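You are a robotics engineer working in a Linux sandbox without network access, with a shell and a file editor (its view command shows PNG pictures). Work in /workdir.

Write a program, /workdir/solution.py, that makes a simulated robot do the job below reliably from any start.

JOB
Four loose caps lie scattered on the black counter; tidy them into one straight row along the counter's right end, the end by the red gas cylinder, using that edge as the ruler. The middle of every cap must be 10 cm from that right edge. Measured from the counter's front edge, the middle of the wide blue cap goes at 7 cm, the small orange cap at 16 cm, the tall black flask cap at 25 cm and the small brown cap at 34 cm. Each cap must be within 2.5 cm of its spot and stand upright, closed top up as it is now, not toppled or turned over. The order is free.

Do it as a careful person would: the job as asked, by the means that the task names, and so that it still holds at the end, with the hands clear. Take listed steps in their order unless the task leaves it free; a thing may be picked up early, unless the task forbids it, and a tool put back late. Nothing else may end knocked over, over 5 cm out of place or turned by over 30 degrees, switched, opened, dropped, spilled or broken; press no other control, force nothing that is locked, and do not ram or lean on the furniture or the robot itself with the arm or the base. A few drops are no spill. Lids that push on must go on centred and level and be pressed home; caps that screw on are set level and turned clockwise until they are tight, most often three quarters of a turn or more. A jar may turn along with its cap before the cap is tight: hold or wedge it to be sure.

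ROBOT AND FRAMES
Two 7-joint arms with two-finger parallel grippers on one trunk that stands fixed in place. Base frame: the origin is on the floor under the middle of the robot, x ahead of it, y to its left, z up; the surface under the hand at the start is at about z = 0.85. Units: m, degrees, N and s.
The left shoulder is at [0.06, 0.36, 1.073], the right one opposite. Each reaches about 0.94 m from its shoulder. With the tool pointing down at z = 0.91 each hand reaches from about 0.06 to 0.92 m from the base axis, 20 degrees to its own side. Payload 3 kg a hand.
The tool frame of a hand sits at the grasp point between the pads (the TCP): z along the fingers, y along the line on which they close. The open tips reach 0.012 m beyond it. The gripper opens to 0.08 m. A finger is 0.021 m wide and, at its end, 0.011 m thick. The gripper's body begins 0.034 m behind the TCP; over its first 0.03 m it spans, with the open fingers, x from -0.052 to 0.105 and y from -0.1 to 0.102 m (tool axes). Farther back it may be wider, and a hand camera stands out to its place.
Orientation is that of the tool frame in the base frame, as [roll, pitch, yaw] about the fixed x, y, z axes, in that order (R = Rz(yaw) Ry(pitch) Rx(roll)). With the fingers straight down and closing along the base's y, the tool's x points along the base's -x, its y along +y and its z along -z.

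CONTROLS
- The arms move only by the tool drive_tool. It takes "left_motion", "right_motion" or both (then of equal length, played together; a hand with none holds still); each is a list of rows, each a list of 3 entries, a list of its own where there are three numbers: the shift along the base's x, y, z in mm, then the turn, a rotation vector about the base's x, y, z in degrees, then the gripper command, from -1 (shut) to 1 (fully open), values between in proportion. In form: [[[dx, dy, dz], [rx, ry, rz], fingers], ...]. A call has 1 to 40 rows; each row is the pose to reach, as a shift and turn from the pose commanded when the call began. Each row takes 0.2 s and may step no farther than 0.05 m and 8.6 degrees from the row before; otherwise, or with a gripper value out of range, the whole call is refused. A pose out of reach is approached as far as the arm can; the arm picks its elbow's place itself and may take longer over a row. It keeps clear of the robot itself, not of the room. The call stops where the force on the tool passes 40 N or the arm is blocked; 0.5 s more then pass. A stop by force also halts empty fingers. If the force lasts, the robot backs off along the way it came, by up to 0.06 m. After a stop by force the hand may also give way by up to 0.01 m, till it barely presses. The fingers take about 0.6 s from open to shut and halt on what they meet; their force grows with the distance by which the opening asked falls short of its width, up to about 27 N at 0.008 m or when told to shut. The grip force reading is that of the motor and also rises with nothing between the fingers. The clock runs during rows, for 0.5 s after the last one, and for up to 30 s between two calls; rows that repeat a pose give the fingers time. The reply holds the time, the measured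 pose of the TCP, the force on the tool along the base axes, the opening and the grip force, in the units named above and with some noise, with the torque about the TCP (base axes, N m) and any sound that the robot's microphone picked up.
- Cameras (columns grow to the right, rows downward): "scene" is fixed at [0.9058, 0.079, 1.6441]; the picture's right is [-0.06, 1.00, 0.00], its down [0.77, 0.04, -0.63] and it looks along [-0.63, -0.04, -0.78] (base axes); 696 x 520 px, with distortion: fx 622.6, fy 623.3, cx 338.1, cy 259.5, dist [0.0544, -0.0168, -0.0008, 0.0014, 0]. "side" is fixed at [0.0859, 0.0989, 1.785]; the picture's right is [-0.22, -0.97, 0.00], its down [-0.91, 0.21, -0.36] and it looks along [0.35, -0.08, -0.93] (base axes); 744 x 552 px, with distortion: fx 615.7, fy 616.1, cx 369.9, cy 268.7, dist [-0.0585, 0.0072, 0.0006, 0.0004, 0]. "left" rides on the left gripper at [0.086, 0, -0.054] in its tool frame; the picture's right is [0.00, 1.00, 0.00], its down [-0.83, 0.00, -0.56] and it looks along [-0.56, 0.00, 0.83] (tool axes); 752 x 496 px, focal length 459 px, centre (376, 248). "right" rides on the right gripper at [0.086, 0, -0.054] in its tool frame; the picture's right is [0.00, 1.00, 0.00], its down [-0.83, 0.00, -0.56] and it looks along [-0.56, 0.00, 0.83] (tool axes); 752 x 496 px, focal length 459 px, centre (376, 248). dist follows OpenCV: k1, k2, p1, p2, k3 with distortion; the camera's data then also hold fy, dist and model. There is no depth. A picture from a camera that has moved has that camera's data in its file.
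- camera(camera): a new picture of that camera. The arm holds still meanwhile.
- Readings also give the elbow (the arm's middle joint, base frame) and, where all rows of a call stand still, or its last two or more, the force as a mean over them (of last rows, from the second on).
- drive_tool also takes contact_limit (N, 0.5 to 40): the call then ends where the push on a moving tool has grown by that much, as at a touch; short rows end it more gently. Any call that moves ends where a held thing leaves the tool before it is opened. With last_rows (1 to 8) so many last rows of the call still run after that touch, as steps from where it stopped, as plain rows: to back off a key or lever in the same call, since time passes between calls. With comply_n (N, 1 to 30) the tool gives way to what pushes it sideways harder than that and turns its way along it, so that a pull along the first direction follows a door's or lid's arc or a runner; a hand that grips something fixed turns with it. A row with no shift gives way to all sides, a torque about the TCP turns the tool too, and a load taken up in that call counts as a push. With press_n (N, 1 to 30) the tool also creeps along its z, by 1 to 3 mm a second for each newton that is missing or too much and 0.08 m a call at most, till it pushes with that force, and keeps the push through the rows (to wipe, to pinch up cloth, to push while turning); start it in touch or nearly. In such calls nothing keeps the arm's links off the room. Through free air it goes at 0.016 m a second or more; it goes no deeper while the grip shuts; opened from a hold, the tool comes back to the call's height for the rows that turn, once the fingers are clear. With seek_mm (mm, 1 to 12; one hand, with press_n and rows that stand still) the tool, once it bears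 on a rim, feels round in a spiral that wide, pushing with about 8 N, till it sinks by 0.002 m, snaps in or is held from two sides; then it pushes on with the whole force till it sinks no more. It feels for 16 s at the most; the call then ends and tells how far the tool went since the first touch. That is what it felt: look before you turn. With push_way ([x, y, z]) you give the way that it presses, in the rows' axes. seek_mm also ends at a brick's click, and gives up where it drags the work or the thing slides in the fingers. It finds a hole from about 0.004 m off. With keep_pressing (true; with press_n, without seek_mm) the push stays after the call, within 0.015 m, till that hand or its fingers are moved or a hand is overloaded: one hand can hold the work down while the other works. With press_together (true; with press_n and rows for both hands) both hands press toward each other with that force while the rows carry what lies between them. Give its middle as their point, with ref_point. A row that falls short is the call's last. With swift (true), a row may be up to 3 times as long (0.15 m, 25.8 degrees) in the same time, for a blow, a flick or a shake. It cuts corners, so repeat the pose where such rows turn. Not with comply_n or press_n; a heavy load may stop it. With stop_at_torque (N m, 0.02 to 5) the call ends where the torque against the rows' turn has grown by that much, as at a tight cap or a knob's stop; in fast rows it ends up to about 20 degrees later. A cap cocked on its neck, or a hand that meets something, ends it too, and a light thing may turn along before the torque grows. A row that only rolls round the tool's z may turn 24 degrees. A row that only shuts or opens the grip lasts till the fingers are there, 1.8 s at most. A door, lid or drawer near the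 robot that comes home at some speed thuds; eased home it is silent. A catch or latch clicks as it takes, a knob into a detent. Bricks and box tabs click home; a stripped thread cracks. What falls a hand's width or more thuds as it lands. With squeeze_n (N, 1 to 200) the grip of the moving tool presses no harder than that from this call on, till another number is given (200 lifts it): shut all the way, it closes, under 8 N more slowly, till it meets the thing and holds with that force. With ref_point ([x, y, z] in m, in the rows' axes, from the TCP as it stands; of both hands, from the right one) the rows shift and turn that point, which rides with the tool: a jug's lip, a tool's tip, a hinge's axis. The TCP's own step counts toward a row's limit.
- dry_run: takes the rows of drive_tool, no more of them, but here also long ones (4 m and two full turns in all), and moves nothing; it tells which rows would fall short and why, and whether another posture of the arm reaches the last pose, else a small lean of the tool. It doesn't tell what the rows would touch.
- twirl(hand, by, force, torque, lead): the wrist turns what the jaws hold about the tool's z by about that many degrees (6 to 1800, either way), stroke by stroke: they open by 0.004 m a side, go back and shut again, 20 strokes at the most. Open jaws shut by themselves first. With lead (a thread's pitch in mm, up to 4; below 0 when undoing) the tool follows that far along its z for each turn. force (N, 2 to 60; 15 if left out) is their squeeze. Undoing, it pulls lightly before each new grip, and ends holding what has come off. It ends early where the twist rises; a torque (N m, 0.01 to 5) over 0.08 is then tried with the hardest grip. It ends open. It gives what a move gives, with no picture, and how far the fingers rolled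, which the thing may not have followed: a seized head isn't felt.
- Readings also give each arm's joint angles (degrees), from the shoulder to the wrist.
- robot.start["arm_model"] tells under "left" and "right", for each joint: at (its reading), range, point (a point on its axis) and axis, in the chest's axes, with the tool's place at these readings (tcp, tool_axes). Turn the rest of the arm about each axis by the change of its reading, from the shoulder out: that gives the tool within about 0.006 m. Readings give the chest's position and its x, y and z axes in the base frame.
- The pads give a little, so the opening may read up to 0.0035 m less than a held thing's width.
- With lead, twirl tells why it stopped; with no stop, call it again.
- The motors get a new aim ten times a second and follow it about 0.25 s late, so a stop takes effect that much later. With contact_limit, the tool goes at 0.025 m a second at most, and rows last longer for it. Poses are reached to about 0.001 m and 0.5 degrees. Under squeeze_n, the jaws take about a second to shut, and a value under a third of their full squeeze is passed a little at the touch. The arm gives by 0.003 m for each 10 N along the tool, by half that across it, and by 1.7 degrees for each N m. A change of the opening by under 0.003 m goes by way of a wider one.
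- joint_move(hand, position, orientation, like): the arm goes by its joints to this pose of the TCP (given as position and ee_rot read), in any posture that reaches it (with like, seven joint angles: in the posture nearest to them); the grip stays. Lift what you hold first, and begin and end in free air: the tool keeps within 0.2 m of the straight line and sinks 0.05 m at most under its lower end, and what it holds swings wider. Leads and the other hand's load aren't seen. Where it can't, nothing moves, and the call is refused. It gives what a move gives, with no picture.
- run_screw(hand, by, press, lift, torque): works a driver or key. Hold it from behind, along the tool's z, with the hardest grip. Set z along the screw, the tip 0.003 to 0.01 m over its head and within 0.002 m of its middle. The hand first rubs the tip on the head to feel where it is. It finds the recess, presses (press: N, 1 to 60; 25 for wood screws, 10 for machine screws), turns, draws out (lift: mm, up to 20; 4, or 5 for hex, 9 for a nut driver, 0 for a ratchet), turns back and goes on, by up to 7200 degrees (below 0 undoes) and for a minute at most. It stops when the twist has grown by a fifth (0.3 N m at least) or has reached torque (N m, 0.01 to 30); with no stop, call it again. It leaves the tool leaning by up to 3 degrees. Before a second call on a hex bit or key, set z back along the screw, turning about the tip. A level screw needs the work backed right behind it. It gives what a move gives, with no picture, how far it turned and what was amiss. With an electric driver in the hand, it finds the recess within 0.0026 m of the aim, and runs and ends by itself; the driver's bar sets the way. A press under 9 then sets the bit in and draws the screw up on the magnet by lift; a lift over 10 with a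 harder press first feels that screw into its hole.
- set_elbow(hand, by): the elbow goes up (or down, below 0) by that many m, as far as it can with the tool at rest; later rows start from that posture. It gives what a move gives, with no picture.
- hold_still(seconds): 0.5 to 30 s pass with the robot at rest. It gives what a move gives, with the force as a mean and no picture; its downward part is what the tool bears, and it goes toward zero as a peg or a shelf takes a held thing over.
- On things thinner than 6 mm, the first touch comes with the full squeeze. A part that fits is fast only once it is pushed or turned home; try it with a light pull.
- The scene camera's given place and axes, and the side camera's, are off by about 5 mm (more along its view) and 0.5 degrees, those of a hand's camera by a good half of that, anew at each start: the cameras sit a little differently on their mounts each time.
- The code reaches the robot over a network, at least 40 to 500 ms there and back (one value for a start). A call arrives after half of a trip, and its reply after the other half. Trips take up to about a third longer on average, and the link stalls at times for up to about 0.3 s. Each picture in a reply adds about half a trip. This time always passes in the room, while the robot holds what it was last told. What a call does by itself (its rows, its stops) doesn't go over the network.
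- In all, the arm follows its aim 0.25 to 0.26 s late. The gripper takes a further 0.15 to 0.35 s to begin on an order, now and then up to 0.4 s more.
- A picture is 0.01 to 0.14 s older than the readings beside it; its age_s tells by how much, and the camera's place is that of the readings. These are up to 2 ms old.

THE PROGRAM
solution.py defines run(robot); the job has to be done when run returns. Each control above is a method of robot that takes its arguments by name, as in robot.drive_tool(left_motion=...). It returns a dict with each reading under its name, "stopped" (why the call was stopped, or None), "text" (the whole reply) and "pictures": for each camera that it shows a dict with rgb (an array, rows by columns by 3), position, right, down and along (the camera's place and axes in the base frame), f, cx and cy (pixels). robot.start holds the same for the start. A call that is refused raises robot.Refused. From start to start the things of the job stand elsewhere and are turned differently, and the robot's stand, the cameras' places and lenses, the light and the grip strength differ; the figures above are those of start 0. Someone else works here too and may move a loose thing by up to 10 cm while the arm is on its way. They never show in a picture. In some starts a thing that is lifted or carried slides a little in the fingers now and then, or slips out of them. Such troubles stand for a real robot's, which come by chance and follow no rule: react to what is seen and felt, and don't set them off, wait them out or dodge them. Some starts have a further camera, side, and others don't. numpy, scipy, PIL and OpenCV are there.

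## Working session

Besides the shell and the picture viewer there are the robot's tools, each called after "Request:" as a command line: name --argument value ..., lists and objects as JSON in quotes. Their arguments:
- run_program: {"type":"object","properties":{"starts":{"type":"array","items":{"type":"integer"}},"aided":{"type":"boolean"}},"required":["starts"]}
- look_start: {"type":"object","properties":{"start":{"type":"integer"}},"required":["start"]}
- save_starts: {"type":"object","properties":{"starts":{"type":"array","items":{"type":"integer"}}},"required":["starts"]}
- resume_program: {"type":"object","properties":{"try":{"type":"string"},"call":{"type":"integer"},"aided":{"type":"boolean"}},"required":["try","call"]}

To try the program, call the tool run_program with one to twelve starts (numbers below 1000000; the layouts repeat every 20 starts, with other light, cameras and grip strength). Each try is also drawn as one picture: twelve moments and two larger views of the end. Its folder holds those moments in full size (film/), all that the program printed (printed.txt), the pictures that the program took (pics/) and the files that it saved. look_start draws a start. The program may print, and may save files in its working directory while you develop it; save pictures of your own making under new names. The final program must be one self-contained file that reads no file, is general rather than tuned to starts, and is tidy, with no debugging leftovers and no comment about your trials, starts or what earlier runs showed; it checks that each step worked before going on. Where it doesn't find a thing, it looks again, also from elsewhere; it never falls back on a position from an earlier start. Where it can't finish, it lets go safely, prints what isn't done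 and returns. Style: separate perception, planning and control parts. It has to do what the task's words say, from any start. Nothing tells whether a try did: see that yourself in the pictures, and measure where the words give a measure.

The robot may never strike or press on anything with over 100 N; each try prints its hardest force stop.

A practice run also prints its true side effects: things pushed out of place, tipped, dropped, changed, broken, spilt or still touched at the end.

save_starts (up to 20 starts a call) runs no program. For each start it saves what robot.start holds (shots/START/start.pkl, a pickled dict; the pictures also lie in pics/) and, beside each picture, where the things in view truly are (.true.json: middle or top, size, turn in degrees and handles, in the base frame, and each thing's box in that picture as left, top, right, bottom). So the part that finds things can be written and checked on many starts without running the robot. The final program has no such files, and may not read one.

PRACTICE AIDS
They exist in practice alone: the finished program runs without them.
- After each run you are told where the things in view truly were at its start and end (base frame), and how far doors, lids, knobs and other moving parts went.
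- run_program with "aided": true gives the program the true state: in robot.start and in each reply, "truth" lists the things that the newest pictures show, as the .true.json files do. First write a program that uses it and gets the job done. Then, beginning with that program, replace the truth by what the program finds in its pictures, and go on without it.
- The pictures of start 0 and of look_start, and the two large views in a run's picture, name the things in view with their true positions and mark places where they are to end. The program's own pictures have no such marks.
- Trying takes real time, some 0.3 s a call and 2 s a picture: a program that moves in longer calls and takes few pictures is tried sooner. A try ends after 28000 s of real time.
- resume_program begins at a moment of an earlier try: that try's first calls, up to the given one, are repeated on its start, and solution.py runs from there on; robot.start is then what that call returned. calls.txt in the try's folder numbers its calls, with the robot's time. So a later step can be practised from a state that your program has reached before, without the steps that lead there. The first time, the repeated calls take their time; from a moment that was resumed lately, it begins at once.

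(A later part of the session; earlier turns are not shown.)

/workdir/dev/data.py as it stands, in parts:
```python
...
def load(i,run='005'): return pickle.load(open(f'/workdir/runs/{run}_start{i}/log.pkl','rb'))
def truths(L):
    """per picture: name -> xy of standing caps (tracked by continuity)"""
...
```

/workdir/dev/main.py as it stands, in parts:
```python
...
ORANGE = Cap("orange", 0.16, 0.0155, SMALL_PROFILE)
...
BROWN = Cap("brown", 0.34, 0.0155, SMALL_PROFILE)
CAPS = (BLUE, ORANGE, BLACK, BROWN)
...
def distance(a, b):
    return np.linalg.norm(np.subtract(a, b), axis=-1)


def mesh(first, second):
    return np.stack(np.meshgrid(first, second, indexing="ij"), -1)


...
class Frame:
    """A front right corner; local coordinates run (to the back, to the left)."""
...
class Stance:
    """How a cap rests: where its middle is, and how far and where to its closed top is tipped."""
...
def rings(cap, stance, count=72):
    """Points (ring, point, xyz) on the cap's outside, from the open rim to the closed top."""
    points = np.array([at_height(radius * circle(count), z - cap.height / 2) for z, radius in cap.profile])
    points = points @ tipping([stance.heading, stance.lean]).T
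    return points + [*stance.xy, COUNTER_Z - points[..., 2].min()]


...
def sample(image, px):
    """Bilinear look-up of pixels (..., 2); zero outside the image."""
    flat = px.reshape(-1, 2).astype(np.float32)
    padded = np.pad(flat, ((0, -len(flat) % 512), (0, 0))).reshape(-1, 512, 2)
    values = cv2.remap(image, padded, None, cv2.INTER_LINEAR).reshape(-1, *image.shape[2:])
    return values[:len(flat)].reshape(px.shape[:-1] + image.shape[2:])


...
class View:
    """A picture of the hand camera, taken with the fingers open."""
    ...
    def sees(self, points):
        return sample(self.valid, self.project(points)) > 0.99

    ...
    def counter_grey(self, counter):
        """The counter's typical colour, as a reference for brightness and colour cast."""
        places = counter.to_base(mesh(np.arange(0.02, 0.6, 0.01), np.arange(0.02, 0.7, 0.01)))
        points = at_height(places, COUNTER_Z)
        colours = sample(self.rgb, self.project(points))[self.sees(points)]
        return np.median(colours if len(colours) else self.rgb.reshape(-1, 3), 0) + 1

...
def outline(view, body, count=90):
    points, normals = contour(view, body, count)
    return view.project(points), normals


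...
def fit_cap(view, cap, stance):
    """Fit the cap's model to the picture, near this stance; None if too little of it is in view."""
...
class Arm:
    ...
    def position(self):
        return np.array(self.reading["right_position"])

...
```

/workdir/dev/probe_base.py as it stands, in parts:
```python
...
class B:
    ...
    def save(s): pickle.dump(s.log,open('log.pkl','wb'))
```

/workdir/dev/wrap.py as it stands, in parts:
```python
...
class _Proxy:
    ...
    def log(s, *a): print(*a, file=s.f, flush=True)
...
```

```bash
cd /workdir && cat runs/013_start6/pics/107_right.json; echo; grep -n "" runs/013_start6/trace.txt | sed -n '120,400p' | cut -c1-260 | grep -v "# move\|hold_still" | head -150
```

```text
{"position": [0.3608, 0.049, 1.2938], "right": [-0.0029, 1.0, 0.0008], "down": [0.9449, 0.0024, 0.3274], "along": [0.3274, 0.0018, -0.9449], "f": 459.3, "cx": 376.0, "cy": 248.0, "age_s": 0.019}
120:drive_tool 1 {} 331.1 [0.3615, -0.0598, 0.8672] [-179.8, 0.1, -139.9] w 0.0801 F [-0.9, 0.2, 0.5] j [-86.8, -3.9, 132.8, 151.8, 6.1, 25.6, 0.4] 
121:drive_tool 12 {} 334.4 [0.3613, -0.0607, 1.0098] [-179.8, 0.2, -139.9] w 0.0801 F [0.5, -0.3, 0.5] j [-94.4, 21.6, 139.7, 146.0, -17.8, 52.1, 18.4] 
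123:drive_tool 11 {} 337.5 [0.43, 0.0507, 1.2196] [180.0, -14.9, -180.0] w 0.0801 F [-0.8, 0.1, 0.2] j [-96.4, -8.0, 136.7, 87.7, 15.2, 97.9, 40.7] 
126:camera taken
127:  truth [([0.64, -0.1, 0.859], 0.018, 0), ([0.549, -0.1, 0.883], 0.066, 0), ([0.456, -0.031, 0.859], 0.018, 180), ([0.363, -0.059, 0.863], 0.026, 0)]
128:    sightings [([0.364, -0.059], 0, 0.89, True)]
129:    sightings [([0.458, -0.033], 180, 0.94, False), ([0.457, -0.032], 180, 0.94, True)]
130:    sightings [([0.549, -0.101], 0, 0.7, True)]
131:    sightings [([0.639, -0.1], 0, 0.75, True)]
132:set_elbow  {'hand': 'right', 'by': 0.3} 349.2 [0.4301, 0.0506, 1.2196] [179.9, -14.9, -180.0] w 0.0801 F [-0.2, 0.0, 0.1] j [-96.3, -7.9, 136.7, 87.7, 15.1, 97.9, 40.6] 
133:drive_tool 18 {} 353.7 [0.4569, -0.0317, 1.0094] [179.9, 0.2, -98.1] w 0.0801 F [1.0, -0.3, -0.1] j [-88.2, 2.2, 127.9, 129.9, -2.0, 51.4, -40.8] 
135:drive_tool 6 {} 355.8 [0.4572, -0.0323, 0.9543] [179.9, 0.2, -98.2] w 0.0801 F [0.5, 0.8, 0.1] j [-87.3, -6.2, 126.6, 132.8, 7.5, 43.7, -47.7] 
138:camera taken
139:  truth [([0.64, -0.1, 0.859], 0.018, 0), ([0.549, -0.1, 0.883], 0.066, 0), ([0.456, -0.031, 0.859], 0.018, 180), ([0.363, -0.059, 0.863], 0.026, 0)]
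140:    sightings []
141:    sightings [([0.456, -0.03], 180, 0.93, False), ([0.453, -0.036], 90, 0.77, False), ([0.456, -0.032], 180, 0.93, True)]
142:    sightings []
143:    sightings []
144:# look_closely 6.2s ('orange', [], ([0.1548, 0.1682], 180, 0))
145:# locate_caps 14.9s ({'blue': ([0.0627, 0.1409], 0, 0), 'orange': ([0.1548, 0.1682], 180, 0), 'black': ([0.2482, 0.0989], 0, 0), 'brown': ([0.3384, 0.0999], 0, 0)}, 'lost', [], 'doubt', ['orange'])
146:dry_run every row is in reach
147:# choose_move 87.0s ('orange', [[0.456, -0.032, 0.865, 100.0, 0.0], [0.418, 0.024, 0.865, 75.0, 0.0], [0.381, 0.08, 0.865, 50.0, 0.0]], 0.025, np.float64(13.70960931485988))
148:drive_tool 6 {} 390.3 [0.4574, -0.0326, 1.0095] [179.9, 0.2, -98.2] w 0.0801 F [-0.1, -0.2, -1.1] j [-84.4, 2.5, 124.1, 129.9, -2.4, 51.4, -40.6] 
150:drive_tool 6 {} 392.4 [0.4558, -0.0319, 1.0096] [179.9, 0.2, -80.0] w 0.0801 F [0.0, 0.8, -0.8] j [-82.2, 2.7, 122.1, 129.9, -2.7, 51.5, -58.4] 
152:drive_tool 6 {} 394.5 [0.4564, -0.0324, 0.955] [179.9, 0.1, -80.1] w 0.0801 F [-0.5, 0.1, -0.6] j [-87.3, -5.9, 126.7, 132.8, 7.1, 43.9, -65.5] 
155:camera taken
156:  truth [([0.64, -0.1, 0.859], 0.018, 0), ([0.549, -0.1, 0.883], 0.066, 0), ([0.456, -0.031, 0.859], 0.018, 180), ([0.363, -0.059, 0.863], 0.026, 0)]
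157:    sightings [([0.363, -0.06], 0, 0.86, True)]
158:    sightings []
159:    sightings []
160:    sightings [([0.455, -0.03], 180, 0.93, True)]
161:# look_closely 4.8s ('orange', None, ([0.1548, 0.1682], 180, 0))
162:# note_mishap 0.0s ('orange', 'is no longer where it was')
163:drive_tool 6 {} 403.3 [0.4564, -0.0322, 1.0092] [179.9, 0.2, -80.1] w 0.0801 F [-0.2, 0.0, -0.3] j [-84.5, 2.4, 124.3, 129.9, -2.3, 51.5, -58.7] 
165:drive_tool 21 {} 408.4 [0.4318, 0.0492, 1.2191] [-179.9, -15.0, 179.9] w 0.0801 F [0.5, 0.4, 0.7] j [-87.0, -9.9, 125.4, 87.3, 17.4, 98.7, 38.9] 
168:camera taken
169:  truth [([0.64, -0.1, 0.859], 0.018, 0), ([0.549, -0.1, 0.883], 0.066, 0), ([0.456, -0.031, 0.859], 0.018, 180), ([0.363, -0.059, 0.863], 0.026, 0)]
170:    sightings [([0.364, -0.059], 0, 0.88, True)]
171:    sightings [([0.458, -0.032], 180, 0.95, False), ([0.457, -0.032], 180, 0.96, True)]
172:    sightings [([0.549, -0.101], 0, 0.77, True)]
173:    sightings [([0.639, -0.1], 0, 0.75, True)]
174:set_elbow  {'hand': 'right', 'by': 0.3} 420.2 [0.4315, 0.0493, 1.2193] [-179.9, -15.0, -180.0] w 0.0801 F [-0.1, 0.5, -0.2] j [-87.0, -9.9, 125.4, 87.3, 17.3, 98.7, 38.9] 
175:drive_tool 18 {} 424.7 [0.4574, -0.0325, 1.0098] [180.0, 0.3, -98.0] w 0.0801 F [-1.2, 0.8, 0.4] j [-85.7, 2.7, 125.4, 130.0, -2.5, 51.4, -40.6] 
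177:drive_tool 6 {} 426.8 [0.4569, -0.0324, 0.9552] [180.0, 0.2, -98.1] w 0.0801 F [0.5, 0.5, 0.3] j [-84.9, -6.3, 124.2, 132.8, 7.8, 43.7, -48.0] 
180:camera taken
181:  truth [([0.64, -0.1, 0.859], 0.018, 0), ([0.549, -0.1, 0.883], 0.066, 0), ([0.456, -0.031, 0.859], 0.018, 180), ([0.363, -0.059, 0.863], 0.026, 0)]
182:    sightings []
183:    sightings [([0.456, -0.03], 180, 0.92, False), ([0.453, -0.036], 90, 0.77, False), ([0.456, -0.032], 180, 0.93, True)]
184:    sightings []
185:    sightings []
186:# look_closely 5.8s ('orange', [], ([0.1549, 0.1683], 180, 0))
187:# locate_caps 14.5s ({'blue': ([0.0626, 0.1412], 0, 0), 'orange': ([0.1549, 0.1683], 180, 0), 'black': ([0.2482, 0.0989], 0, 0), 'brown': ([0.3384, 0.1003], 0, 0)}, 'lost', [], 'doubt', ['orange'])
188:dry_run every row is in reach
189:# choose_move 92.4s ('orange', [[0.456, -0.032, 0.865, 100.0, 0.0], [0.418, 0.024, 0.865, 50.0, 0.0], [0.381, 0.08, 0.865, 0.0, 0.0]], 0.025, np.float64(14.122019195702215))
190:drive_tool 6 {} 461.3 [0.4572, -0.0325, 1.0091] [180.0, 0.2, -98.1] w 0.0801 F [0.3, 1.1, 0.7] j [-81.9, 2.7, 121.6, 130.0, -2.8, 51.2, -40.4] 
192:drive_tool 6 {} 463.4 [0.4559, -0.0327, 1.0099] [-180.0, 0.3, -80.1] w 0.0801 F [-0.7, 1.2, -0.2] j [-79.6, 3.4, 119.5, 130.1, -3.4, 51.4, -57.8] 
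194:drive_tool 6 {} 465.4 [0.4566, -0.0328, 0.9546] [-180.0, 0.3, -80.1] w 0.0801 F [-0.6, 0.2, -0.2] j [-86.7, -6.0, 126.0, 132.9, 7.3, 43.6, -65.7] 
197:camera taken
198:  truth [([0.64, -0.1, 0.859], 0.018, 0), ([0.549, -0.1, 0.883], 0.066, 0), ([0.456, -0.031, 0.859], 0.018, 180), ([0.363, -0.059, 0.863], 0.026, 0)]
199:    sightings [([0.363, -0.06], 0, 0.86, True)]
200:    sightings [([0.455, -0.03], 180, 0.92, True)]
201:    sightings []
202:    sightings []
203:# look_closely 4.9s ('orange', [], ([0.1544, 0.1696], 180, 180))
204:drive_tool 3 {} 474.3 [0.4553, -0.0313, 0.9546] [-180.0, 0.3, -80.1] w 0.057 F [0.5, -0.2, 0.5] j [-86.5, -6.0, 126.1, 132.9, 7.3, 43.6, -65.4] 
207:drive_tool 2 {} 476.9 [0.4559, -0.0308, 0.9546] [-180.0, 0.3, -80.1] w 0.057 F [-0.7, 0.7, -0.6] j [-86.6, -6.2, 126.1, 132.7, 7.6, 43.7, -65.6] 
208:# settle_at 0.0s [ 0.5 -0.4]
209:drive_tool 21 {'contact_limit': 6} 482.0 [0.4552, -0.0297, 0.8649] [-180.0, 0.3, -80.1] w 0.057 F [-0.8, 0.7, -0.1] j [-93.1, -21.0, 134.8, 133.5, 27.2, 34.3, -79.2] 
210:drive_tool 1 {} 484.0 [0.4551, -0.0298, 0.8649] [-180.0, 0.3, -80.1] w 0.038 F [-0.4, -0.6, -0.1] j [-93.1, -21.0, 134.8, 133.5, 27.2, 34.3, -79.2] 
211:drive_tool 1 {} 485.1 [0.4552, -0.0298, 0.8649] [-180.0, 0.3, -80.1] w 0.038 F [-0.1, -0.7, 0.3] j [-93.1, -21.0, 134.8, 133.5, 27.2, 34.3, -79.2] 
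212:drive_tool 5 {} 487.0 [0.456, -0.0312, 0.8898] [-180.0, 0.2, -80.1] w 0.038 F [0.7, 0.5, 0.3] j [-91.5, -16.8, 132.2, 133.8, 21.5, 36.5, -75.4] 
214:drive_tool 11 {} 490.0 [0.4193, 0.0237, 0.8901] [179.9, 0.3, -129.9] w 0.038 F [-0.2, -0.3, 0.0] j [-77.2, -22.2, 125.0, 131.2, 29.4, 39.2, -23.8] 
216:drive_tool 12 {} 493.3 [0.3812, 0.0797, 0.8902] [-179.9, 0.1, -179.8] w 0.038 F [-0.3, 0.2, -0.6] j [-66.3, -30.3, 119.7, 126.2, 38.4, 44.6, 27.5] 
218:drive_tool 12 {'contact_limit': 4} 496.9 [0.3809, 0.0799, 0.8647] [-179.9, 0.1, 179.8] w 0.038 F [0.3, 0.3, -0.7] j [-69.1, -33.2, 123.4, 125.9, 42.2, 42.7, 25.7] stopped in row 12 (right hand): the force on the tool changed by as much as was asked; the
219:drive_tool 1 {} 498.5 [0.3817, 0.079, 0.8648] [-179.9, 0.1, 179.8] w 0.057 F [-0.5, 0.0, -0.1] j [-69.1, -33.2, 123.3, 125.9, 42.2, 42.7, 25.5] 
220:drive_tool 12 {} 501.8 [0.3811, 0.0797, 1.0096] [-179.9, 0.1, 179.8] w 0.057 F [-0.5, -0.3, -0.6] j [-48.3, -19.5, 98.6, 123.0, 23.2, 56.3, 37.5] 
222:drive_tool 10 {} 504.7 [0.431, 0.0492, 1.2192] [179.7, -15.0, -179.7] w 0.0798 F [-0.2, -0.1, 0.6] j [-71.5, -18.0, 103.2, 87.0, 25.8, 101.4, 32.5] 
225:camera taken
226:  truth [([0.64, -0.1, 0.859], 0.018, 0), ([0.549, -0.1, 0.883], 0.066, 0), ([0.379, 0.081, 0.859], 0.018, 180), ([0.363, -0.059, 0.863], 0.026, 0)]
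227:    sightings [([0.363, -0.059], 0, 0.88, True)]
228:    sightings []
229:    sightings [([0.549, -0.1], 0, 0.72, True)]
230:    sightings [([0.38, 0.081], 180, 0.95, True), ([0.639, -0.1], 0, 0.74, False)]
231:drive_tool 19 {} 518.3 [0.5213, -0.0306, 1.2] [180.0, -10.1, -89.7] w 0.0798 F [0.2, -0.3, 0.0] j [-82.2, -10.8, 114.7, 92.3, 1.2, 88.6, -58.0] 
234:camera taken
235:  truth [([0.64, -0.1, 0.859], 0.018, 0), ([0.549, -0.1, 0.883], 0.066, 0), ([0.379, 0.081, 0.859], 0.018, 180), ([0.363, -0.059, 0.863], 0.026, 0)]
236:    sightings [([0.363, -0.059], 0, 0.88, True), ([0.363, -0.059], 0, 0.89, True)]
237:    sightings [([0.38, 0.079], 90, 0.89, True)]
238:    sightings [([0.549, -0.1], 0, 0.72, True), ([0.549, -0.099], 0, 0.78, True)]
239:    sightings [([0.38, 0.081], 180, 0.95, True), ([0.639, -0.1], 0, 0.74, False), ([0.378, 0.082], 180, 0.83, True), ([0.639, -0.1], 0, 0.8, False)]
240:set_elbow  {'hand': 'right', 'by': 0.3} 529.4 [0.5213, -0.0305, 1.2] [180.0, -10.2, -89.8] w 0.0798 F [-0.5, -0.4, -0.1] j [-82.2, -10.8, 114.7, 92.3, 1.2, 88.6, -57.9] 
241:drive_tool 12 {} 532.7 [0.3803, 0.0778, 1.0099] [180.0, -0.1, -40.1] w 0.0798 F [0.3, -1.5, 0.1] j [-70.9, -5.4, 124.0, 124.2, 5.5, 52.9, -90.0] 
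243:drive_tool 6 {} 534.8 [0.3802, 0.0786, 0.9539] [-180.0, 0.0, -39.8] w 0.0798 F [0.2, -1.0, 0.1] j [-72.9, -13.5, 126.0, 126.8, 15.1, 46.3, -97.0] 
246:camera taken
247:  truth [([0.64, -0.1, 0.859], 0.018, 0), ([0.549, -0.1, 0.883], 0.066, 0), ([0.379, 0.081, 0.859], 0.018, 180), ([0.363, -0.059, 0.863], 0.026, 0)]
248:    sightings []
249:    sightings []
250:    sightings []
251:    sightings [([0.377, 0.081], 180, 0.92, True)]
252:# look_closely 5.1s ('orange', None, ([0.0791, 0.2791], 90, 140))
253:drive_tool 6 {} 543.9 [0.3811, 0.0787, 1.0094] [180.0, 0.0, -39.7] w 0.0798 F [0.3, 0.3, 0.3] j [-68.3, -6.2, 121.2, 124.0, 6.6, 53.0, -91.2] 
255:drive_tool 10 {} 546.8 [0.379, 0.0815, 1.0098] [-180.0, 0.0, -83.3] w 0.0798 F [0.6, 1.1, 0.3] j [-65.9, -6.9, 119.1, 123.8, 7.6, 53.1, -48.0] 
257:drive_tool 6 {} 548.9 [0.3796, 0.0816, 0.9553] [-180.0, 0.0, -83.2] w 0.0798 F [0.2, -0.2, 0.0] j [-71.0, -14.4, 124.2, 126.2, 16.4, 46.8, -54.2] 
260:camera taken
261:  truth [([0.64, -0.1, 0.859], 0.018, 0), ([0.549, -0.1, 0.883], 0.066, 0), ([0.379, 0.081, 0.859], 0.018, 180), ([0.363, -0.059, 0.863], 0.026, 0)]
262:    sightings []
263:    sightings []
264:    sightings []
265:    sightings [([0.378, 0.082], 180, 0.91, True), ([0.376, 0.076], 90, 0.71, False)]
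266:# look_closely 4.3s ('brown', [], ([0.0773, 0.2822], 180, 180))
267:# locate_caps 24.3s ({'blue': ([0.062, 0.1413], 0, 0), 'orange': ([0.0791, 0.2791], 90, 140), 'black': ([0.2479, 0.1004], 0, 0), 'brown': ([0.0773, 0.2822], 180, 180)}, 'lost', [], 'doubt', ['brown', 'orange'])
268:dry_run every row is in reach
269:# choose_move 141.6s ('blue', [[0.363, -0.059, 0.868, 40.0, 0.0], [0.362, -0.099, 0.868, 40.0, 0.0], [0.361, -0.14, 0.868, 40.0, 0.0]], 0.026, np.float64(0.5020993247632147))
270:drive_tool 6 {} 583.3 [0.3795, 0.0817, 1.0099] [-180.0, 0.0, -83.2] w 0.0798 F [-0.1, -1.1, 0.3] j [-65.8, -7.1, 118.9, 123.6, 7.8, 53.2, -48.2] 
272:drive_tool 13 {} 586.8 [0.3624, -0.0594, 1.0097] [179.9, 0.1, -139.9] w 0.0798 F [0.5, -0.1, -0.9] j [-85.4, 24.5, 131.0, 145.3, -22.8, 53.5, 22.2] 
274:drive_tool 5 {} 588.7 [0.3635, -0.0594, 0.9629] [179.9, 0.0, -139.9] w 0.0798 F [0.0, -0.2, 1.0] j [-83.4, 17.9, 127.0, 148.3, -20.3, 44.5, 19.6] 
277:camera taken
278:  truth [([0.64, -0.1, 0.859], 0.018, 0), ([0.549, -0.1, 0.883], 0.066, 0), ([0.379, 0.081, 0.859], 0.018, 180), ([0.363, -0.059, 0.863], 0.026, 0)]
279:    sightings [([0.363, -0.059], 0, 0.87, True)]
280:    sightings []
281:    sightings []
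282:    sightings []
283:# look_closely 1.2s ('blue', [], ([0.0615, 0.1409], 0, 0))
284:drive_tool 3 {} 593.3 [0.3635, -0.0594, 0.963] [179.9, 0.0, -139.9] w 0.0798 F [0.6, 1.0, 0.5] j [-83.5, 17.9, 127.0, 148.3, -20.3, 44.5, 19.6] 
287:drive_tool 2 {} 596.0 [0.3621, -0.0593, 0.9629] [179.9, 0.0, -139.9] w 0.0798 F [0.0, 0.4, -0.6] j [-83.5, 18.1, 127.2, 148.4, -20.5, 44.6, 19.9] 
288:# settle_at 0.0s [-0.4 -0.2]
289:drive_tool 22 {'contact_limit': 6} 601.3 [0.3625, -0.0597, 0.8683] [179.9, 0.0, -139.9] w 0.0798 F [-0.7, 0.0, -0.1] j [-72.1, -5.7, 118.8, 151.4, 11.6, 26.3, -3.6] 
290:drive_tool 1 {} 603.5 [0.3623, -0.0594, 0.8679] [179.9, 0.0, -139.9] w 0.064 F [-0.2, 0.1, -1.3] j [-72.0, -5.8, 118.9, 151.4, 11.9, 26.2, -3.9] 
291:drive_tool 1 {} 604.6 [0.3623, -0.0595, 0.8678] [179.9, 0.0, -139.9] w 0.064 F [0.5, -0.1, -0.5] j [-72.0, -5.8, 118.9, 151.4, 11.9, 26.2, -3.9] 
292:drive_tool 5 {} 606.5 [0.3628, -0.0597, 0.8941] [179.9, 0.0, -139.9] w 0.064 F [-0.2, 0.2, -0.5] j [-70.4, 3.7, 114.1, 151.3, -6.5, 30.3, 9.2] 
294:drive_tool 6 {} 608.6 [0.3628, -0.1, 0.8937] [179.9, 0.0, -139.9] w 0.064 F [-0.1, 0.2, 0.4] j [-80.1, 11.1, 117.3, 155.8, -19.2, 30.8, 14.1] 
296:drive_tool 6 {} 610.7 [0.3612, -0.1408, 0.8936] [179.9, 0.0, -139.9] w 0.064 F [-0.4, 0.5, 0.4] j [-88.7, 17.5, 118.9, 159.8, -29.2, 32.3, 16.5] 
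298:drive_tool 12 {'contact_limit': 4} 614.0 [0.3613, -0.1407, 0.8671] [179.9, 0.1, -139.9] w 0.064 F [0.0, -0.4, 0.4] j [-80.9, 10.3, 111.8, 160.5, -22.7, 25.0, 11.8] 
299:drive_tool 1 {} 615.3 [0.3613, -0.1407, 0.8672] [179.9, 0.1, -139.9] w 0.0799 F [-0.7, 0.0, 0.0] j [-80.9, 10.3, 111.8, 160.5, -22.7, 25.1, 11.8] 
300:drive_tool 12 {} 618.5 [0.3614, -0.1413, 1.0093] [179.9, 0.1, -139.9] w 0.0799 F [0.3, 0.3, 0.4] j [-97.5, 37.1, 133.6, 153.6, -30.9, 58.0, 20.0] 
302:drive_tool 12 {} 621.9 [0.4309, 0.0495, 1.219] [179.7, -14.9, -179.7] w 0.0799 F [-0.6, 0.2, -0.6] j [-86.3, -9.6, 124.8, 87.8, 17.3, 98.2, 38.6] 
305:camera taken
306:  truth [([0.64, -0.1, 0.859], 0.018, 0), ([0.549, -0.1, 0.883], 0.066, 0), ([0.379, 0.081, 0.859], 0.018, 180), ([0.362, -0.14, 0.863], 0.026, 0)]
307:    sightings [([0.363, -0.14], 0, 0.93, True)]
308:    sightings []
309:    sightings [([0.549, -0.101], 0, 0.73, True)]
310:    sightings [([0.38, 0.081], 180, 0.96, False), ([0.639, -0.1], 0, 0.77, False), ([0.635, -0.095], 90, 0.77, False), ([0.38, 0.081], 180, 0.98, True), ([0.638, -0.099], 0, 0.8, False)]
311:drive_tool 19 {} 642.7 [0.521, -0.0306, 1.1998] [180.0, -10.0, -89.8] w 0.0799 F [0.3, 0.0, 0.3] j [-94.4, -7.4, 129.3, 92.6, -2.5, 88.3, -55.1] 
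314:camera taken
315:  truth [([0.64, -0.1, 0.859], 0.018, 0), ([0.549, -0.1, 0.883], 0.066, 0), ([0.379, 0.081, 0.859], 0.018, 180), ([0.362, -0.14, 0.863], 0.026, 0)]
316:    sightings [([0.363, -0.14], 0, 0.93, True)]
317:    sightings [([0.38, 0.079], 90, 0.88, True)]
318:    sightings [([0.549, -0.101], 0, 0.73, True), ([0.549, -0.099], 0, 0.73, True)]
319:    sightings [([0.38, 0.081], 180, 0.96, False), ([0.639, -0.1], 0, 0.77, False), ([0.635, -0.095], 90, 0.77, False), ([0.38, 0.081], 180, 0.98, True), ([0.638, -0.099], 0, 0.8, False), ([0.378, 0.082], 180, 0.83, False), ([0.639, -0.1], 0, 0.82, False), 
320:set_elbow  {'hand': 'right', 'by': 0.3} 661.0 [0.521, -0.0306, 1.1998] [180.0, -10.0, -89.9] w 0.0799 F [0.0, 0.5, -0.3] j [-94.4, -7.4, 129.3, 92.6, -2.5, 88.3, -55.1] 
```

```bash
cd /workdir && cat > dev/rundata.py <<'EOF'
"""pictures of aided runs with the truth, small caps named by continuity"""
import sys,glob,json,ast,re; sys.path.insert(0,'dev')
import numpy as np
from PIL import Image
def pic(path):
    p=json.load(open(path[:-3]+'json')); p['rgb']=np.array(Image.open(path).convert('RGB')); return p
def entries(pattern):
    for run in sorted(glob.glob('/workdir/runs/'+pattern)):
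        try: L=open(run+'/trace.txt').read().split('\n')
        except FileNotFoundError: continue
        calls=[l for l in open(run+'/calls.txt') if 'camera' in l]
        files=sorted(glob.glob(run+'/pics/*_right.png'))[1:]
        T=[ast.literal_eval(l[8:]) for l in L if l.startswith('  truth')]
        m=re.search(r'Frame\(origin=array\(\[([^\]]*)\]\), yaw=(?:np.float64\()?([-\d.]+)',''.join(l for l in L if l.startswith('# survey')))
        if not m: continue
        O=np.array([float(x) for x in m.group(1).split(',')])
        yield run,O,files,T
if __name__=='__main__':
    for run,O,files,T in entries('01[23]_*'): print(run,O,len(files),len(T))
EOF
python dev/rundata.py; head -30 runs/013_start6/calls.txt; sed -n 1,30p runs/013_start6/trace.txt | cut -c1-200
```

```text
/workdir/runs/012_start110 [ 0.349 -0.25 ] 14 14
/workdir/runs/012_start13 [ 0.299 -0.2  ] 14 14
/workdir/runs/012_start131 [ 0.3505 -0.2509] 20 20
/workdir/runs/012_start152 [ 0.253 -0.2  ] 20 20
/workdir/runs/012_start26 [ 0.299 -0.2  ] 17 17
/workdir/runs/012_start47 [ 0.299 -0.15 ] 14 14
/workdir/runs/012_start68 [ 0.299 -0.15 ] 15 15
/workdir/runs/012_start89 [ 0.299 -0.25 ] 14 14
/workdir/runs/013_start0 [ 0.251 -0.15 ] 17 10
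/workdir/runs/013_start1 [ 0.299 -0.15 ] 28 25
/workdir/runs/013_start2 [ 0.301 -0.2  ] 15 8
/workdir/runs/013_start3 [ 0.299 -0.2  ] 17 14
/workdir/runs/013_start4 [ 0.357 -0.25 ] 29 20
/workdir/runs/013_start5 [ 0.355 -0.2  ] 20 13
/workdir/runs/013_start6 [ 0.301 -0.2  ] 45 36
/workdir/runs/013_start7 [ 0.301 -0.15 ] 29 20
/workdir/runs/013_start8 [ 0.299 -0.15 ] 24 19
/workdir/runs/013_start9 [ 0.301 -0.25 ] 34 27
1 3.8 s drive_tool
2 7.9 s drive_tool
3 9.3 s hold_still
4 9.7 s camera
5 10.5 s dry_run
6 14.2 s drive_tool
7 15.7 s drive_tool
8 17.1 s hold_still
9 24.6 s drive_tool
10 27.0 s drive_tool
11 28.0 s drive_tool
12 29.9 s drive_tool
13 32.2 s drive_tool
14 34.5 s drive_tool
15 37.8 s drive_tool
16 39.2 s drive_tool
17 42.5 s drive_tool
18 46.2 s drive_tool
19 47.6 s hold_still
20 48.0 s camera
21 48.6 s camera
22 50.1 s set_elbow
23 51.1 s dry_run
24 54.4 s drive_tool
25 56.3 s drive_tool
26 57.7 s hold_still
27 65.0 s drive_tool
28 67.0 s drive_tool
29 68.1 s drive_tool
30 69.9 s drive_tool
# move 0.0s (True, array([ 0.43,  0.05,  1.22,  0.  , 15.  ]), 'err mm', array([-0.4,  0.9, -0.4]))
# move 0.0s (True, array([ 0.39,  0.01,  1.01, 60.  ,  0.  ]), 'err mm', array([-0.4,  0. ,  0.1]))
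# move 0.0s (True, array([ 0.39,  0.01,  1.01, 60.  ,  0.  ]), 'err mm', array([-0.4,  0.1,  0.2]))
# settle_at 0.0s [-0.4  0.1]
# move 0.0s (True, array([ 0.39 ,  0.01 ,  0.894, 60.   ,  0.   ]), 'err mm', array([-0.5,  0. ,  0.3]))
# move 0.0s (True, array([ 0.38 , -0.045,  0.894, 60.   ,  0.   ]), 'err mm', array([ 0.2,  0. , -0.2]))
# move 0.0s (True, array([ 0.37 , -0.1  ,  0.894, 60.   ,  0.   ]), 'err mm', array([0.3, 0.3, 0. ]))
# move 0.0s (True, array([ 0.37, -0.1 ,  1.01, 60.  ,  0.  ]), 'err mm', array([-0.1,  0.4,  0. ]))
# move 0.0s (True, array([ 0.43,  0.05,  1.22,  0.  , 15.  ]), 'err mm', array([0.1, 0.7, 0.4]))
# move 0.0s (True, array([ 0.5 , -0.01,  1.01, 50.  ,  0.  ]), 'err mm', array([-0.1,  0.4, -0.2]))
# move 0.0s (True, array([ 0.5 , -0.01,  1.01, 50.  ,  0.  ]), 'err mm', array([-0.3,  0.5,  0. ]))
# settle_at 0.0s [-0.3  0.5]
# move 0.0s (True, array([ 0.5   , -0.01  ,  0.8905, 50.    ,  0.    ]), 'err mm', array([ 0. ,  0.1, -0.2]))
# move 0.0s (True, array([ 0.57  , -0.055 ,  0.8905, 45.    ,  0.    ]), 'err mm', array([-0.1, -0.1,  0. ]))
# move 0.0s (True, array([ 0.64  , -0.1   ,  0.8905, 40.    ,  0.    ]), 'err mm', array([0.2, 0. , 0.4]))
# move 0.0s (True, array([ 0.64, -0.1 ,  1.01, 40.  ,  0.  ]), 'err mm', array([-0.4,  0.1,  0. ]))
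# move 0.0s (True, array([ 0.43,  0.05,  1.22,  0.  , 15.  ]), 'err mm', array([-0.3, -0.1,  0.3]))
# move 0.0s (True, array([ 0.37,  0.13,  1.01, 40.  ,  0.  ]), 'err mm', array([-1.2, -0.6,  0.4]))
# move 0.0s (True, array([ 0.37,  0.13,  1.01, 40.  ,  0.  ]), 'err mm', array([-1.1, -0.6,  0.6]))
# settle_at 0.0s [0.1 0.6]
# move 0.0s (True, array([ 0.37 ,  0.13 ,  0.934, 40.   ,  0.   ]), 'err mm', array([-0.2,  1.1,  0. ]))
# move 0.0s (True, array([ 0.435,  0.035,  0.934, 40.   ,  0.   ]), 'err mm', array([-0.9,  0.3, -0.3]))
# move 0.0s (True, array([ 0.55 , -0.1  ,  0.934, 40.   ,  0.   ]), 'err mm', array([-0.7,  0.1, -0.2]))
# move 0.0s (True, array([ 0.55, -0.1 ,  1.01, 40.  ,  0.  ]), 'err mm', array([0. , 0.3, 0.3]))
# move 0.0s (True, array([ 0.43,  0.05,  1.22,  0.  , 15.  ]), 'err mm', array([0.3, 0.2, 0.5]))
# move 0.0s (True, array([  0.38,   0.24,   1.01, 220.  ,   0.  ]), 'err mm', array([ 0.1, -0.4,  0.4]))
# move 0.0s (True, array([  0.38,   0.24,   1.01, 220.  ,  50.  ]), 'err mm', array([-0.2,  0.3,  0.1]))
# settle_at 0.0s [-0.2  0.3]
# move 0.0s (True, array([  0.38  ,   0.24  ,   0.9244, 220.    ,  50.    ]), 'err mm', array([-0.1,  0.2,  0.2]))
# move 0.0s (True, array([  0.385 ,   0.21  ,   0.9248, 214.3606,  40.7514]), 'err mm', array([-0.5, -0.1,  0.5]))
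```

```bash
cd /workdir && cat > dev/tcol.py <<'EOF'
import sys,pickle; sys.path.insert(0,'dev')
from main import *
import rundata,tdata,data
out=[]
def add(tag,view,O,cap,stance):
    if not view.sees(rings(cap,stance,12)).mean()>.85: return
    if stance.lean==90:
        s=max((fit_cap(view,cap,replace(stance,heading=h)) for h in ([stance.heading] if stance.heading is not None else range(0,180,15))),key=lambda s:s.match if s else 0)
    else: s=fit_cap(view,cap,stance)
    if not s or s.match<.55: return
    rim,_=outline(view,rings(cap,s.stance),48)
    px=rim.mean(0)+(rim-rim.mean(0))*np.linspace(.05,1,20)[:,None,None]
    crop=sample(view.rgb,rim.mean(0)+mesh(*[np.linspace(-1.3,1.3,48)]*2)[...,::-1]*np.abs(rim-rim.mean(0)).max())
    out.append(dict(tag=tag,cap=cap.name,lean=stance.lean,rgb=sample(view.rgb,px),valid=sample(view.valid,px)>.5,grey=view.counter_grey(Frame(O,0.)),crop=crop,close=view.position[2]<1.1))
if sys.argv[1]=='0':
  for run,O,files,T in rundata.entries('01[23]_*'):
    cur={BROWN:[O+[.2,.19],O+[.34,.1]],ORANGE:[O+[.08,.44],O+[.16,.1]]}
    for f,tr in zip(files[-len(T):],T):
        view=View(rundata.pic(f),np.zeros(6)); small=[t for t in tr if t[1]==.018 or (t[2]==90 and abs(t[0][2]-.8696)<.002)]
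        d=[{c:min(distance(t[0][:2],p) for p in cur[c]) for c in cur} for t in small]
        names=[]
        if len(small)==2:
            k=int(min(d[1].values())<min(d[0].values())); a=min(d[k],key=d[k].get); b=BROWN if a is ORANGE else ORANGE
            names=[a,b] if k==0 else [b,a]
        elif len(small)==1 and min(d[0].values())<.004: names=[min(d[0],key=d[0].get)]
        for t,c in zip(small,names):
            cur[c]=[np.array(t[0][:2])]
            lean=round(t[2]/90)*90
            add(f.split('/')[-3]+'/'+f.split('/')[-1][:3],view,O,c,Stance(np.array(t[0][:2]),lean,None if lean==90 else 0))
else:
  for e in tdata.entries():
    cap={c.name:c for c in CAPS}[e['cap']]
    if cap in(ORANGE,BROWN): add(e['id'],View(e['pic'],np.zeros(6)),e['O'],cap,Stance(e['xy'],e['lean'],e['heading']))
  for i in range(12):
    L=data.load(i); O,T=data.truths(L)
    for k,(e,tr) in enumerate(zip(L,T)):
        v=View(e['pic'],np.zeros(6))
        for c in(ORANGE,BROWN):
            if c.name in tr: add(f'005_{i}#{k}',v,O,c,Stance(tr[c.name]))
pickle.dump(out,open(f'/tmp/col{sys.argv[1]}.pkl','wb')); print(len(out))
EOF
(python dev/tcol.py 0 & python dev/tcol.py 1; wait)
```

```text
280
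460
```

```bash
cd /workdir && cat > dev/tcol2.py <<'EOF'
import pickle,numpy as np
from collections import defaultdict
from PIL import Image
D=[e for k in(0,1) for e in pickle.load(open(f'/tmp/col{k}.pkl','rb'))]
def feats(e):
    c=(e['rgb'][4:19][e['valid'][4:19]]/e['grey']); r,g,b=c.T
    w=np.log((r+.1)/(b+.1))
    top=w>=np.percentile(w,75)
    return dict(w85=np.percentile(w,85),gb75=np.percentile(g-b,75),gb90=np.percentile(g-b,90),gb95=np.percentile(g-b,95),rb95=np.percentile(r-b,95),
      hue=np.sum((g-b)[top])/np.sum((r-b)[top]), gbr85=np.percentile(np.log((g+.1)/(b+.1)),85), gbr60=np.percentile(np.log((g+.1)/(b+.1)),60))
G=defaultdict(list)
for e in D: e['f']=feats(e); G[e['cap'],e['lean']].append(e['f'])
for k in D[0]['f']:
    print(k)
    for g,v in sorted(G.items()): print('   ',g,len(v),np.percentile([f[k] for f in v],[0,2,50,98,100]).round(2))
rows=[]
for g in sorted(G):
    E=sorted([e for e in D if (e['cap'],e['lean'])==g],key=lambda e:e['f']['gb90'])
    idx=np.r_[0:5,np.linspace(5,len(E)-6,8).astype(int),len(E)-5:len(E)]
    rows.append(np.hstack([E[i]['crop'] for i in idx]))
Image.fromarray(np.vstack(rows).clip(0,255).astype(np.uint8)).resize((48*18*3//2,48*len(rows)*3//2)).save('/tmp/m.png')
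EOF
python dev/tcol2.py
```

```text
w85
    ('brown', 0) 321 [0.34 0.38 0.61 0.87 1.01]
    ('brown', 90) 3 [0.73 0.73 0.87 0.88 0.89]
    ('brown', 180) 15 [0.37 0.4  0.83 0.99 0.99]
    ('orange', 0) 306 [0.94 1.04 1.55 2.24 2.31]
    ('orange', 90) 26 [1.57 1.62 2.11 2.66 2.73]
    ('orange', 180) 69 [1.09 1.14 2.   2.46 2.52]
gb75
    ('brown', 0) 321 [0.11 0.14 0.29 0.51 0.57]
    ('brown', 90) 3 [0.25 0.25 0.27 0.3  0.3 ]
    ('brown', 180) 15 [0.09 0.1  0.15 0.23 0.24]
    ('orange', 0) 306 [0.81 1.07 1.65 2.45 2.93]
    ('orange', 90) 26 [1.01 1.07 1.57 1.83 1.85]
    ('orange', 180) 69 [0.53 0.55 0.81 1.16 1.26]
gb90
    ('brown', 0) 321 [0.14 0.17 0.29 0.54 0.63]
    ('brown', 90) 3 [0.28 0.28 0.29 0.33 0.33]
    ('brown', 180) 15 [0.14 0.14 0.2  0.29 0.3 ]
    ('orange', 0) 306 [0.86 1.13 1.69 2.57 3.  ]
    ('orange', 90) 26 [1.1  1.13 1.84 2.13 2.16]
    ('orange', 180) 69 [0.68 0.79 1.06 1.45 1.5 ]
gb95
    ('brown', 0) 321 [0.15 0.18 0.3  0.54 0.68]
    ('brown', 90) 3 [0.3  0.3  0.3  0.34 0.34]
    ('brown', 180) 15 [0.16 0.16 0.22 0.32 0.32]
    ('orange', 0) 306 [0.88 1.17 1.72 2.62 3.03]
    ('orange', 90) 26 [1.15 1.16 1.92 2.2  2.2 ]
    ('orange', 180) 69 [0.77 0.84 1.18 1.63 1.75]
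rb95
    ('brown', 0) 321 [0.39 0.43 0.65 1.1  1.27]
    ('brown', 90) 3 [0.63 0.63 0.66 0.71 0.71]
    ('brown', 180) 15 [0.39 0.39 0.48 0.67 0.69]
    ('orange', 0) 306 [1.66 2.01 2.81 3.93 4.29]
    ('orange', 90) 26 [2.03 2.09 3.   3.35 3.36]
    ('orange', 180) 69 [1.49 1.61 2.11 2.76 3.08]
hue
    ('brown', 0) 321 [0.38 0.4  0.44 0.5  0.52]
    ('brown', 90) 3 [0.4  0.4  0.41 0.45 0.45]
    ('brown', 180) 15 [0.41 0.41 0.43 0.46 0.47]
    ('orange', 0) 306 [0.52 0.54 0.59 0.67 0.69]
    ('orange', 90) 26 [0.51 0.52 0.59 0.63 0.63]
    ('orange', 180) 69 [0.47 0.47 0.51 0.57 0.58]
gbr85
    ('brown', 0) 321 [0.15 0.18 0.32 0.48 0.58]
    ('brown', 90) 3 [0.35 0.35 0.45 0.48 0.48]
    ('brown', 180) 15 [0.17 0.18 0.43 0.56 0.57]
    ('orange', 0) 306 [0.69 0.82 1.17 1.77 1.9 ]
    ('orange', 90) 26 [1.14 1.18 1.62 2.21 2.27]
    ('orange', 180) 69 [0.68 0.72 1.45 1.92 2.01]
gbr60
    ('brown', 0) 321 [-0.01  0.02  0.26  0.4   0.43]
    ('brown', 90) 3 [0.29 0.3  0.33 0.4  0.4 ]
    ('brown', 180) 15 [0.12 0.12 0.24 0.46 0.47]
    ('orange', 0) 306 [0.31 0.45 0.99 1.42 1.53]
    ('orange', 90) 26 [0.94 0.96 1.33 1.88 1.91]
    ('orange', 180) 69 [0.47 0.48 0.94 1.55 1.6 ]Traceback (most recent call last):
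  File "/workdir/dev/tcol2.py", line 20, in <module>
    rows.append(np.hstack([E[i]['crop'] for i in idx]))
                           ~^^^
IndexError: list index out of range
```

View /tmp/m.png

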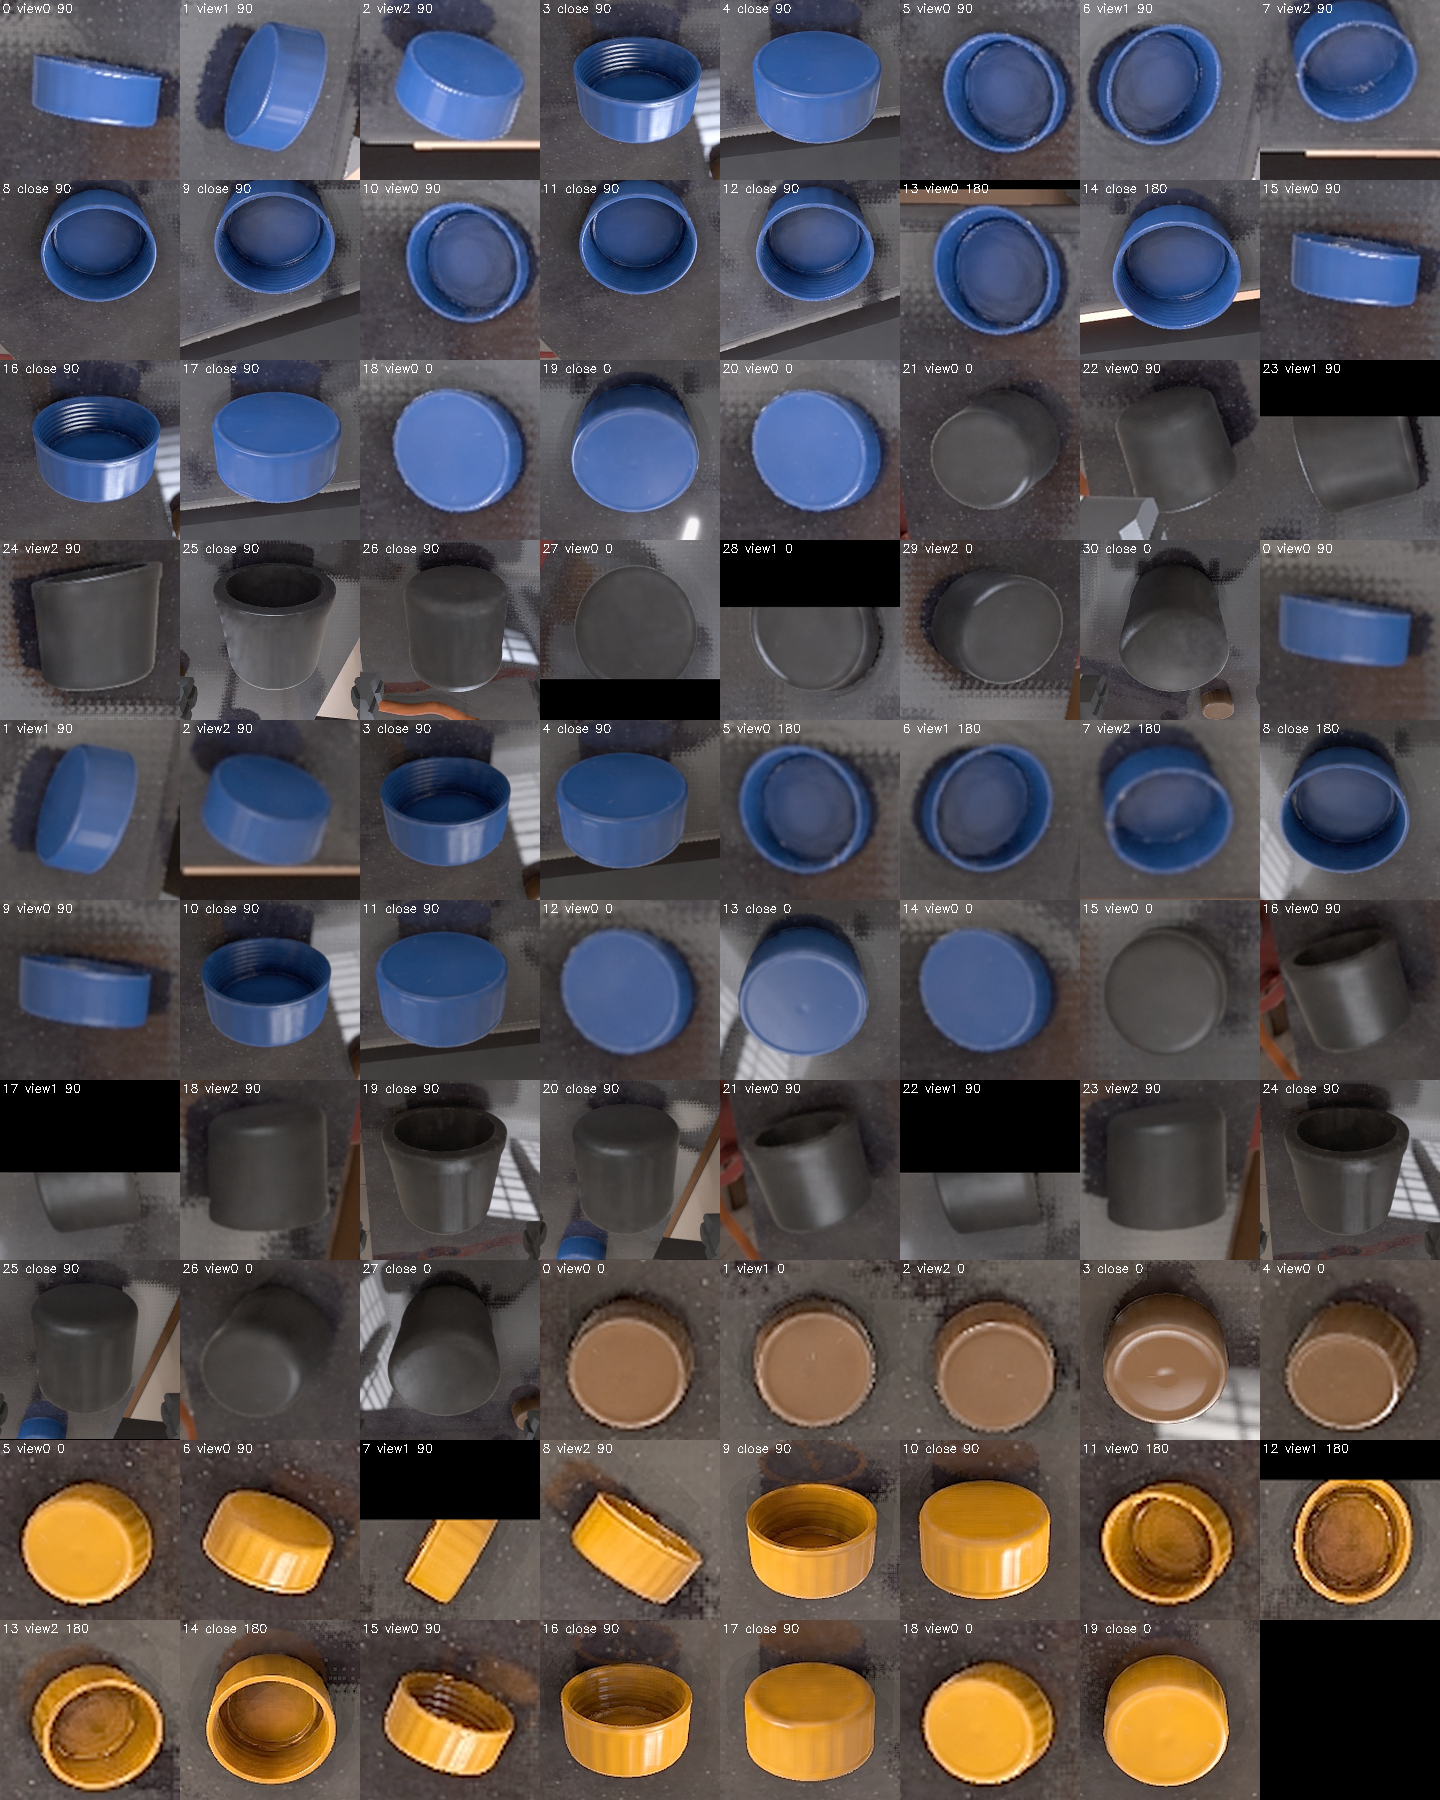

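```bash
cd /workdir && cat > dev/tcol2.py <<'EOF'
import pickle,numpy as np
from collections import defaultdict
D=[e for k in(0,1) for e in pickle.load(open(f'/tmp/col{k}.pkl','rb'))]
def feats(e):
    c=(e['rgb'][4:19][e['valid'][4:19]]/e['grey']); r,g,b=c.T
    w=np.log((r+.1)/(b+.1)); y=np.log((g+.1)/(b+.1))
    o={}
    for k in(.1,.5,1,2):
        for p in(85,92): o[f'gb{k}_{p}']=np.percentile((g-b)/(b+k),p); o[f'rgb{k}_{p}']=np.percentile((r+g-2*b)/(b+k),p)
    o['prod']=np.percentile(w*np.maximum(g-b,0),90)**.5
    return o
G=defaultdict(list)
for e in D: e['f']=feats(e); G[e['cap']].append(e['f'])
for k in D[0]['f']:
    b,o=[np.array([f[k] for f in G[c]]) for c in('brown','orange')]
    print(k,np.percentile(b,[50,98,100]).round(2),np.percentile(o,[0,2,50]).round(2),'ratio %.2f'%(o.min()/b.max()))
EOF
python dev/tcol2.py
```

```text
gb0.1_85 [0.38 0.7  0.79] [0.97 1.22 2.38] ratio 1.23
rgb0.1_85 [1.24 2.3  2.55] [2.76 3.06 6.46] ratio 1.08
gb0.1_92 [0.48 0.79 0.9 ] [1.26 1.51 3.44] ratio 1.39
rgb0.1_92 [1.63 2.53 2.86] [3.72 4.14 9.72] ratio 1.30
gb0.5_85 [0.23 0.35 0.39] [0.61 0.74 1.32] ratio 1.56
rgb0.5_85 [0.74 1.07 1.2 ] [1.81 2.14 3.56] ratio 1.51
gb0.5_92 [0.25 0.37 0.4 ] [0.74 0.85 1.41] ratio 1.85
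rgb0.5_92 [0.8  1.11 1.23] [2.17 2.46 3.8 ] ratio 1.76
gb1_85 [0.16 0.26 0.29] [0.42 0.5  0.91] ratio 1.42
rgb1_85 [0.52 0.79 0.87] [1.23 1.46 2.43] ratio 1.41
gb1_92 [0.17 0.27 0.3 ] [0.5  0.57 0.95] ratio 1.67
rgb1_92 [0.55 0.81 0.89] [1.42 1.64 2.53] ratio 1.59
gb2_85 [0.1  0.17 0.19] [0.26 0.3  0.56] ratio 1.37
rgb2_85 [0.33 0.52 0.57] [0.77 0.88 1.52] ratio 1.35
gb2_92 [0.11 0.18 0.2 ] [0.29 0.34 0.59] ratio 1.50
rgb2_92 [0.34 0.53 0.58] [0.84 0.98 1.58] ratio 1.43
prod [0.41 0.6  0.65] [0.93 1.06 1.54] ratio 1.43
```

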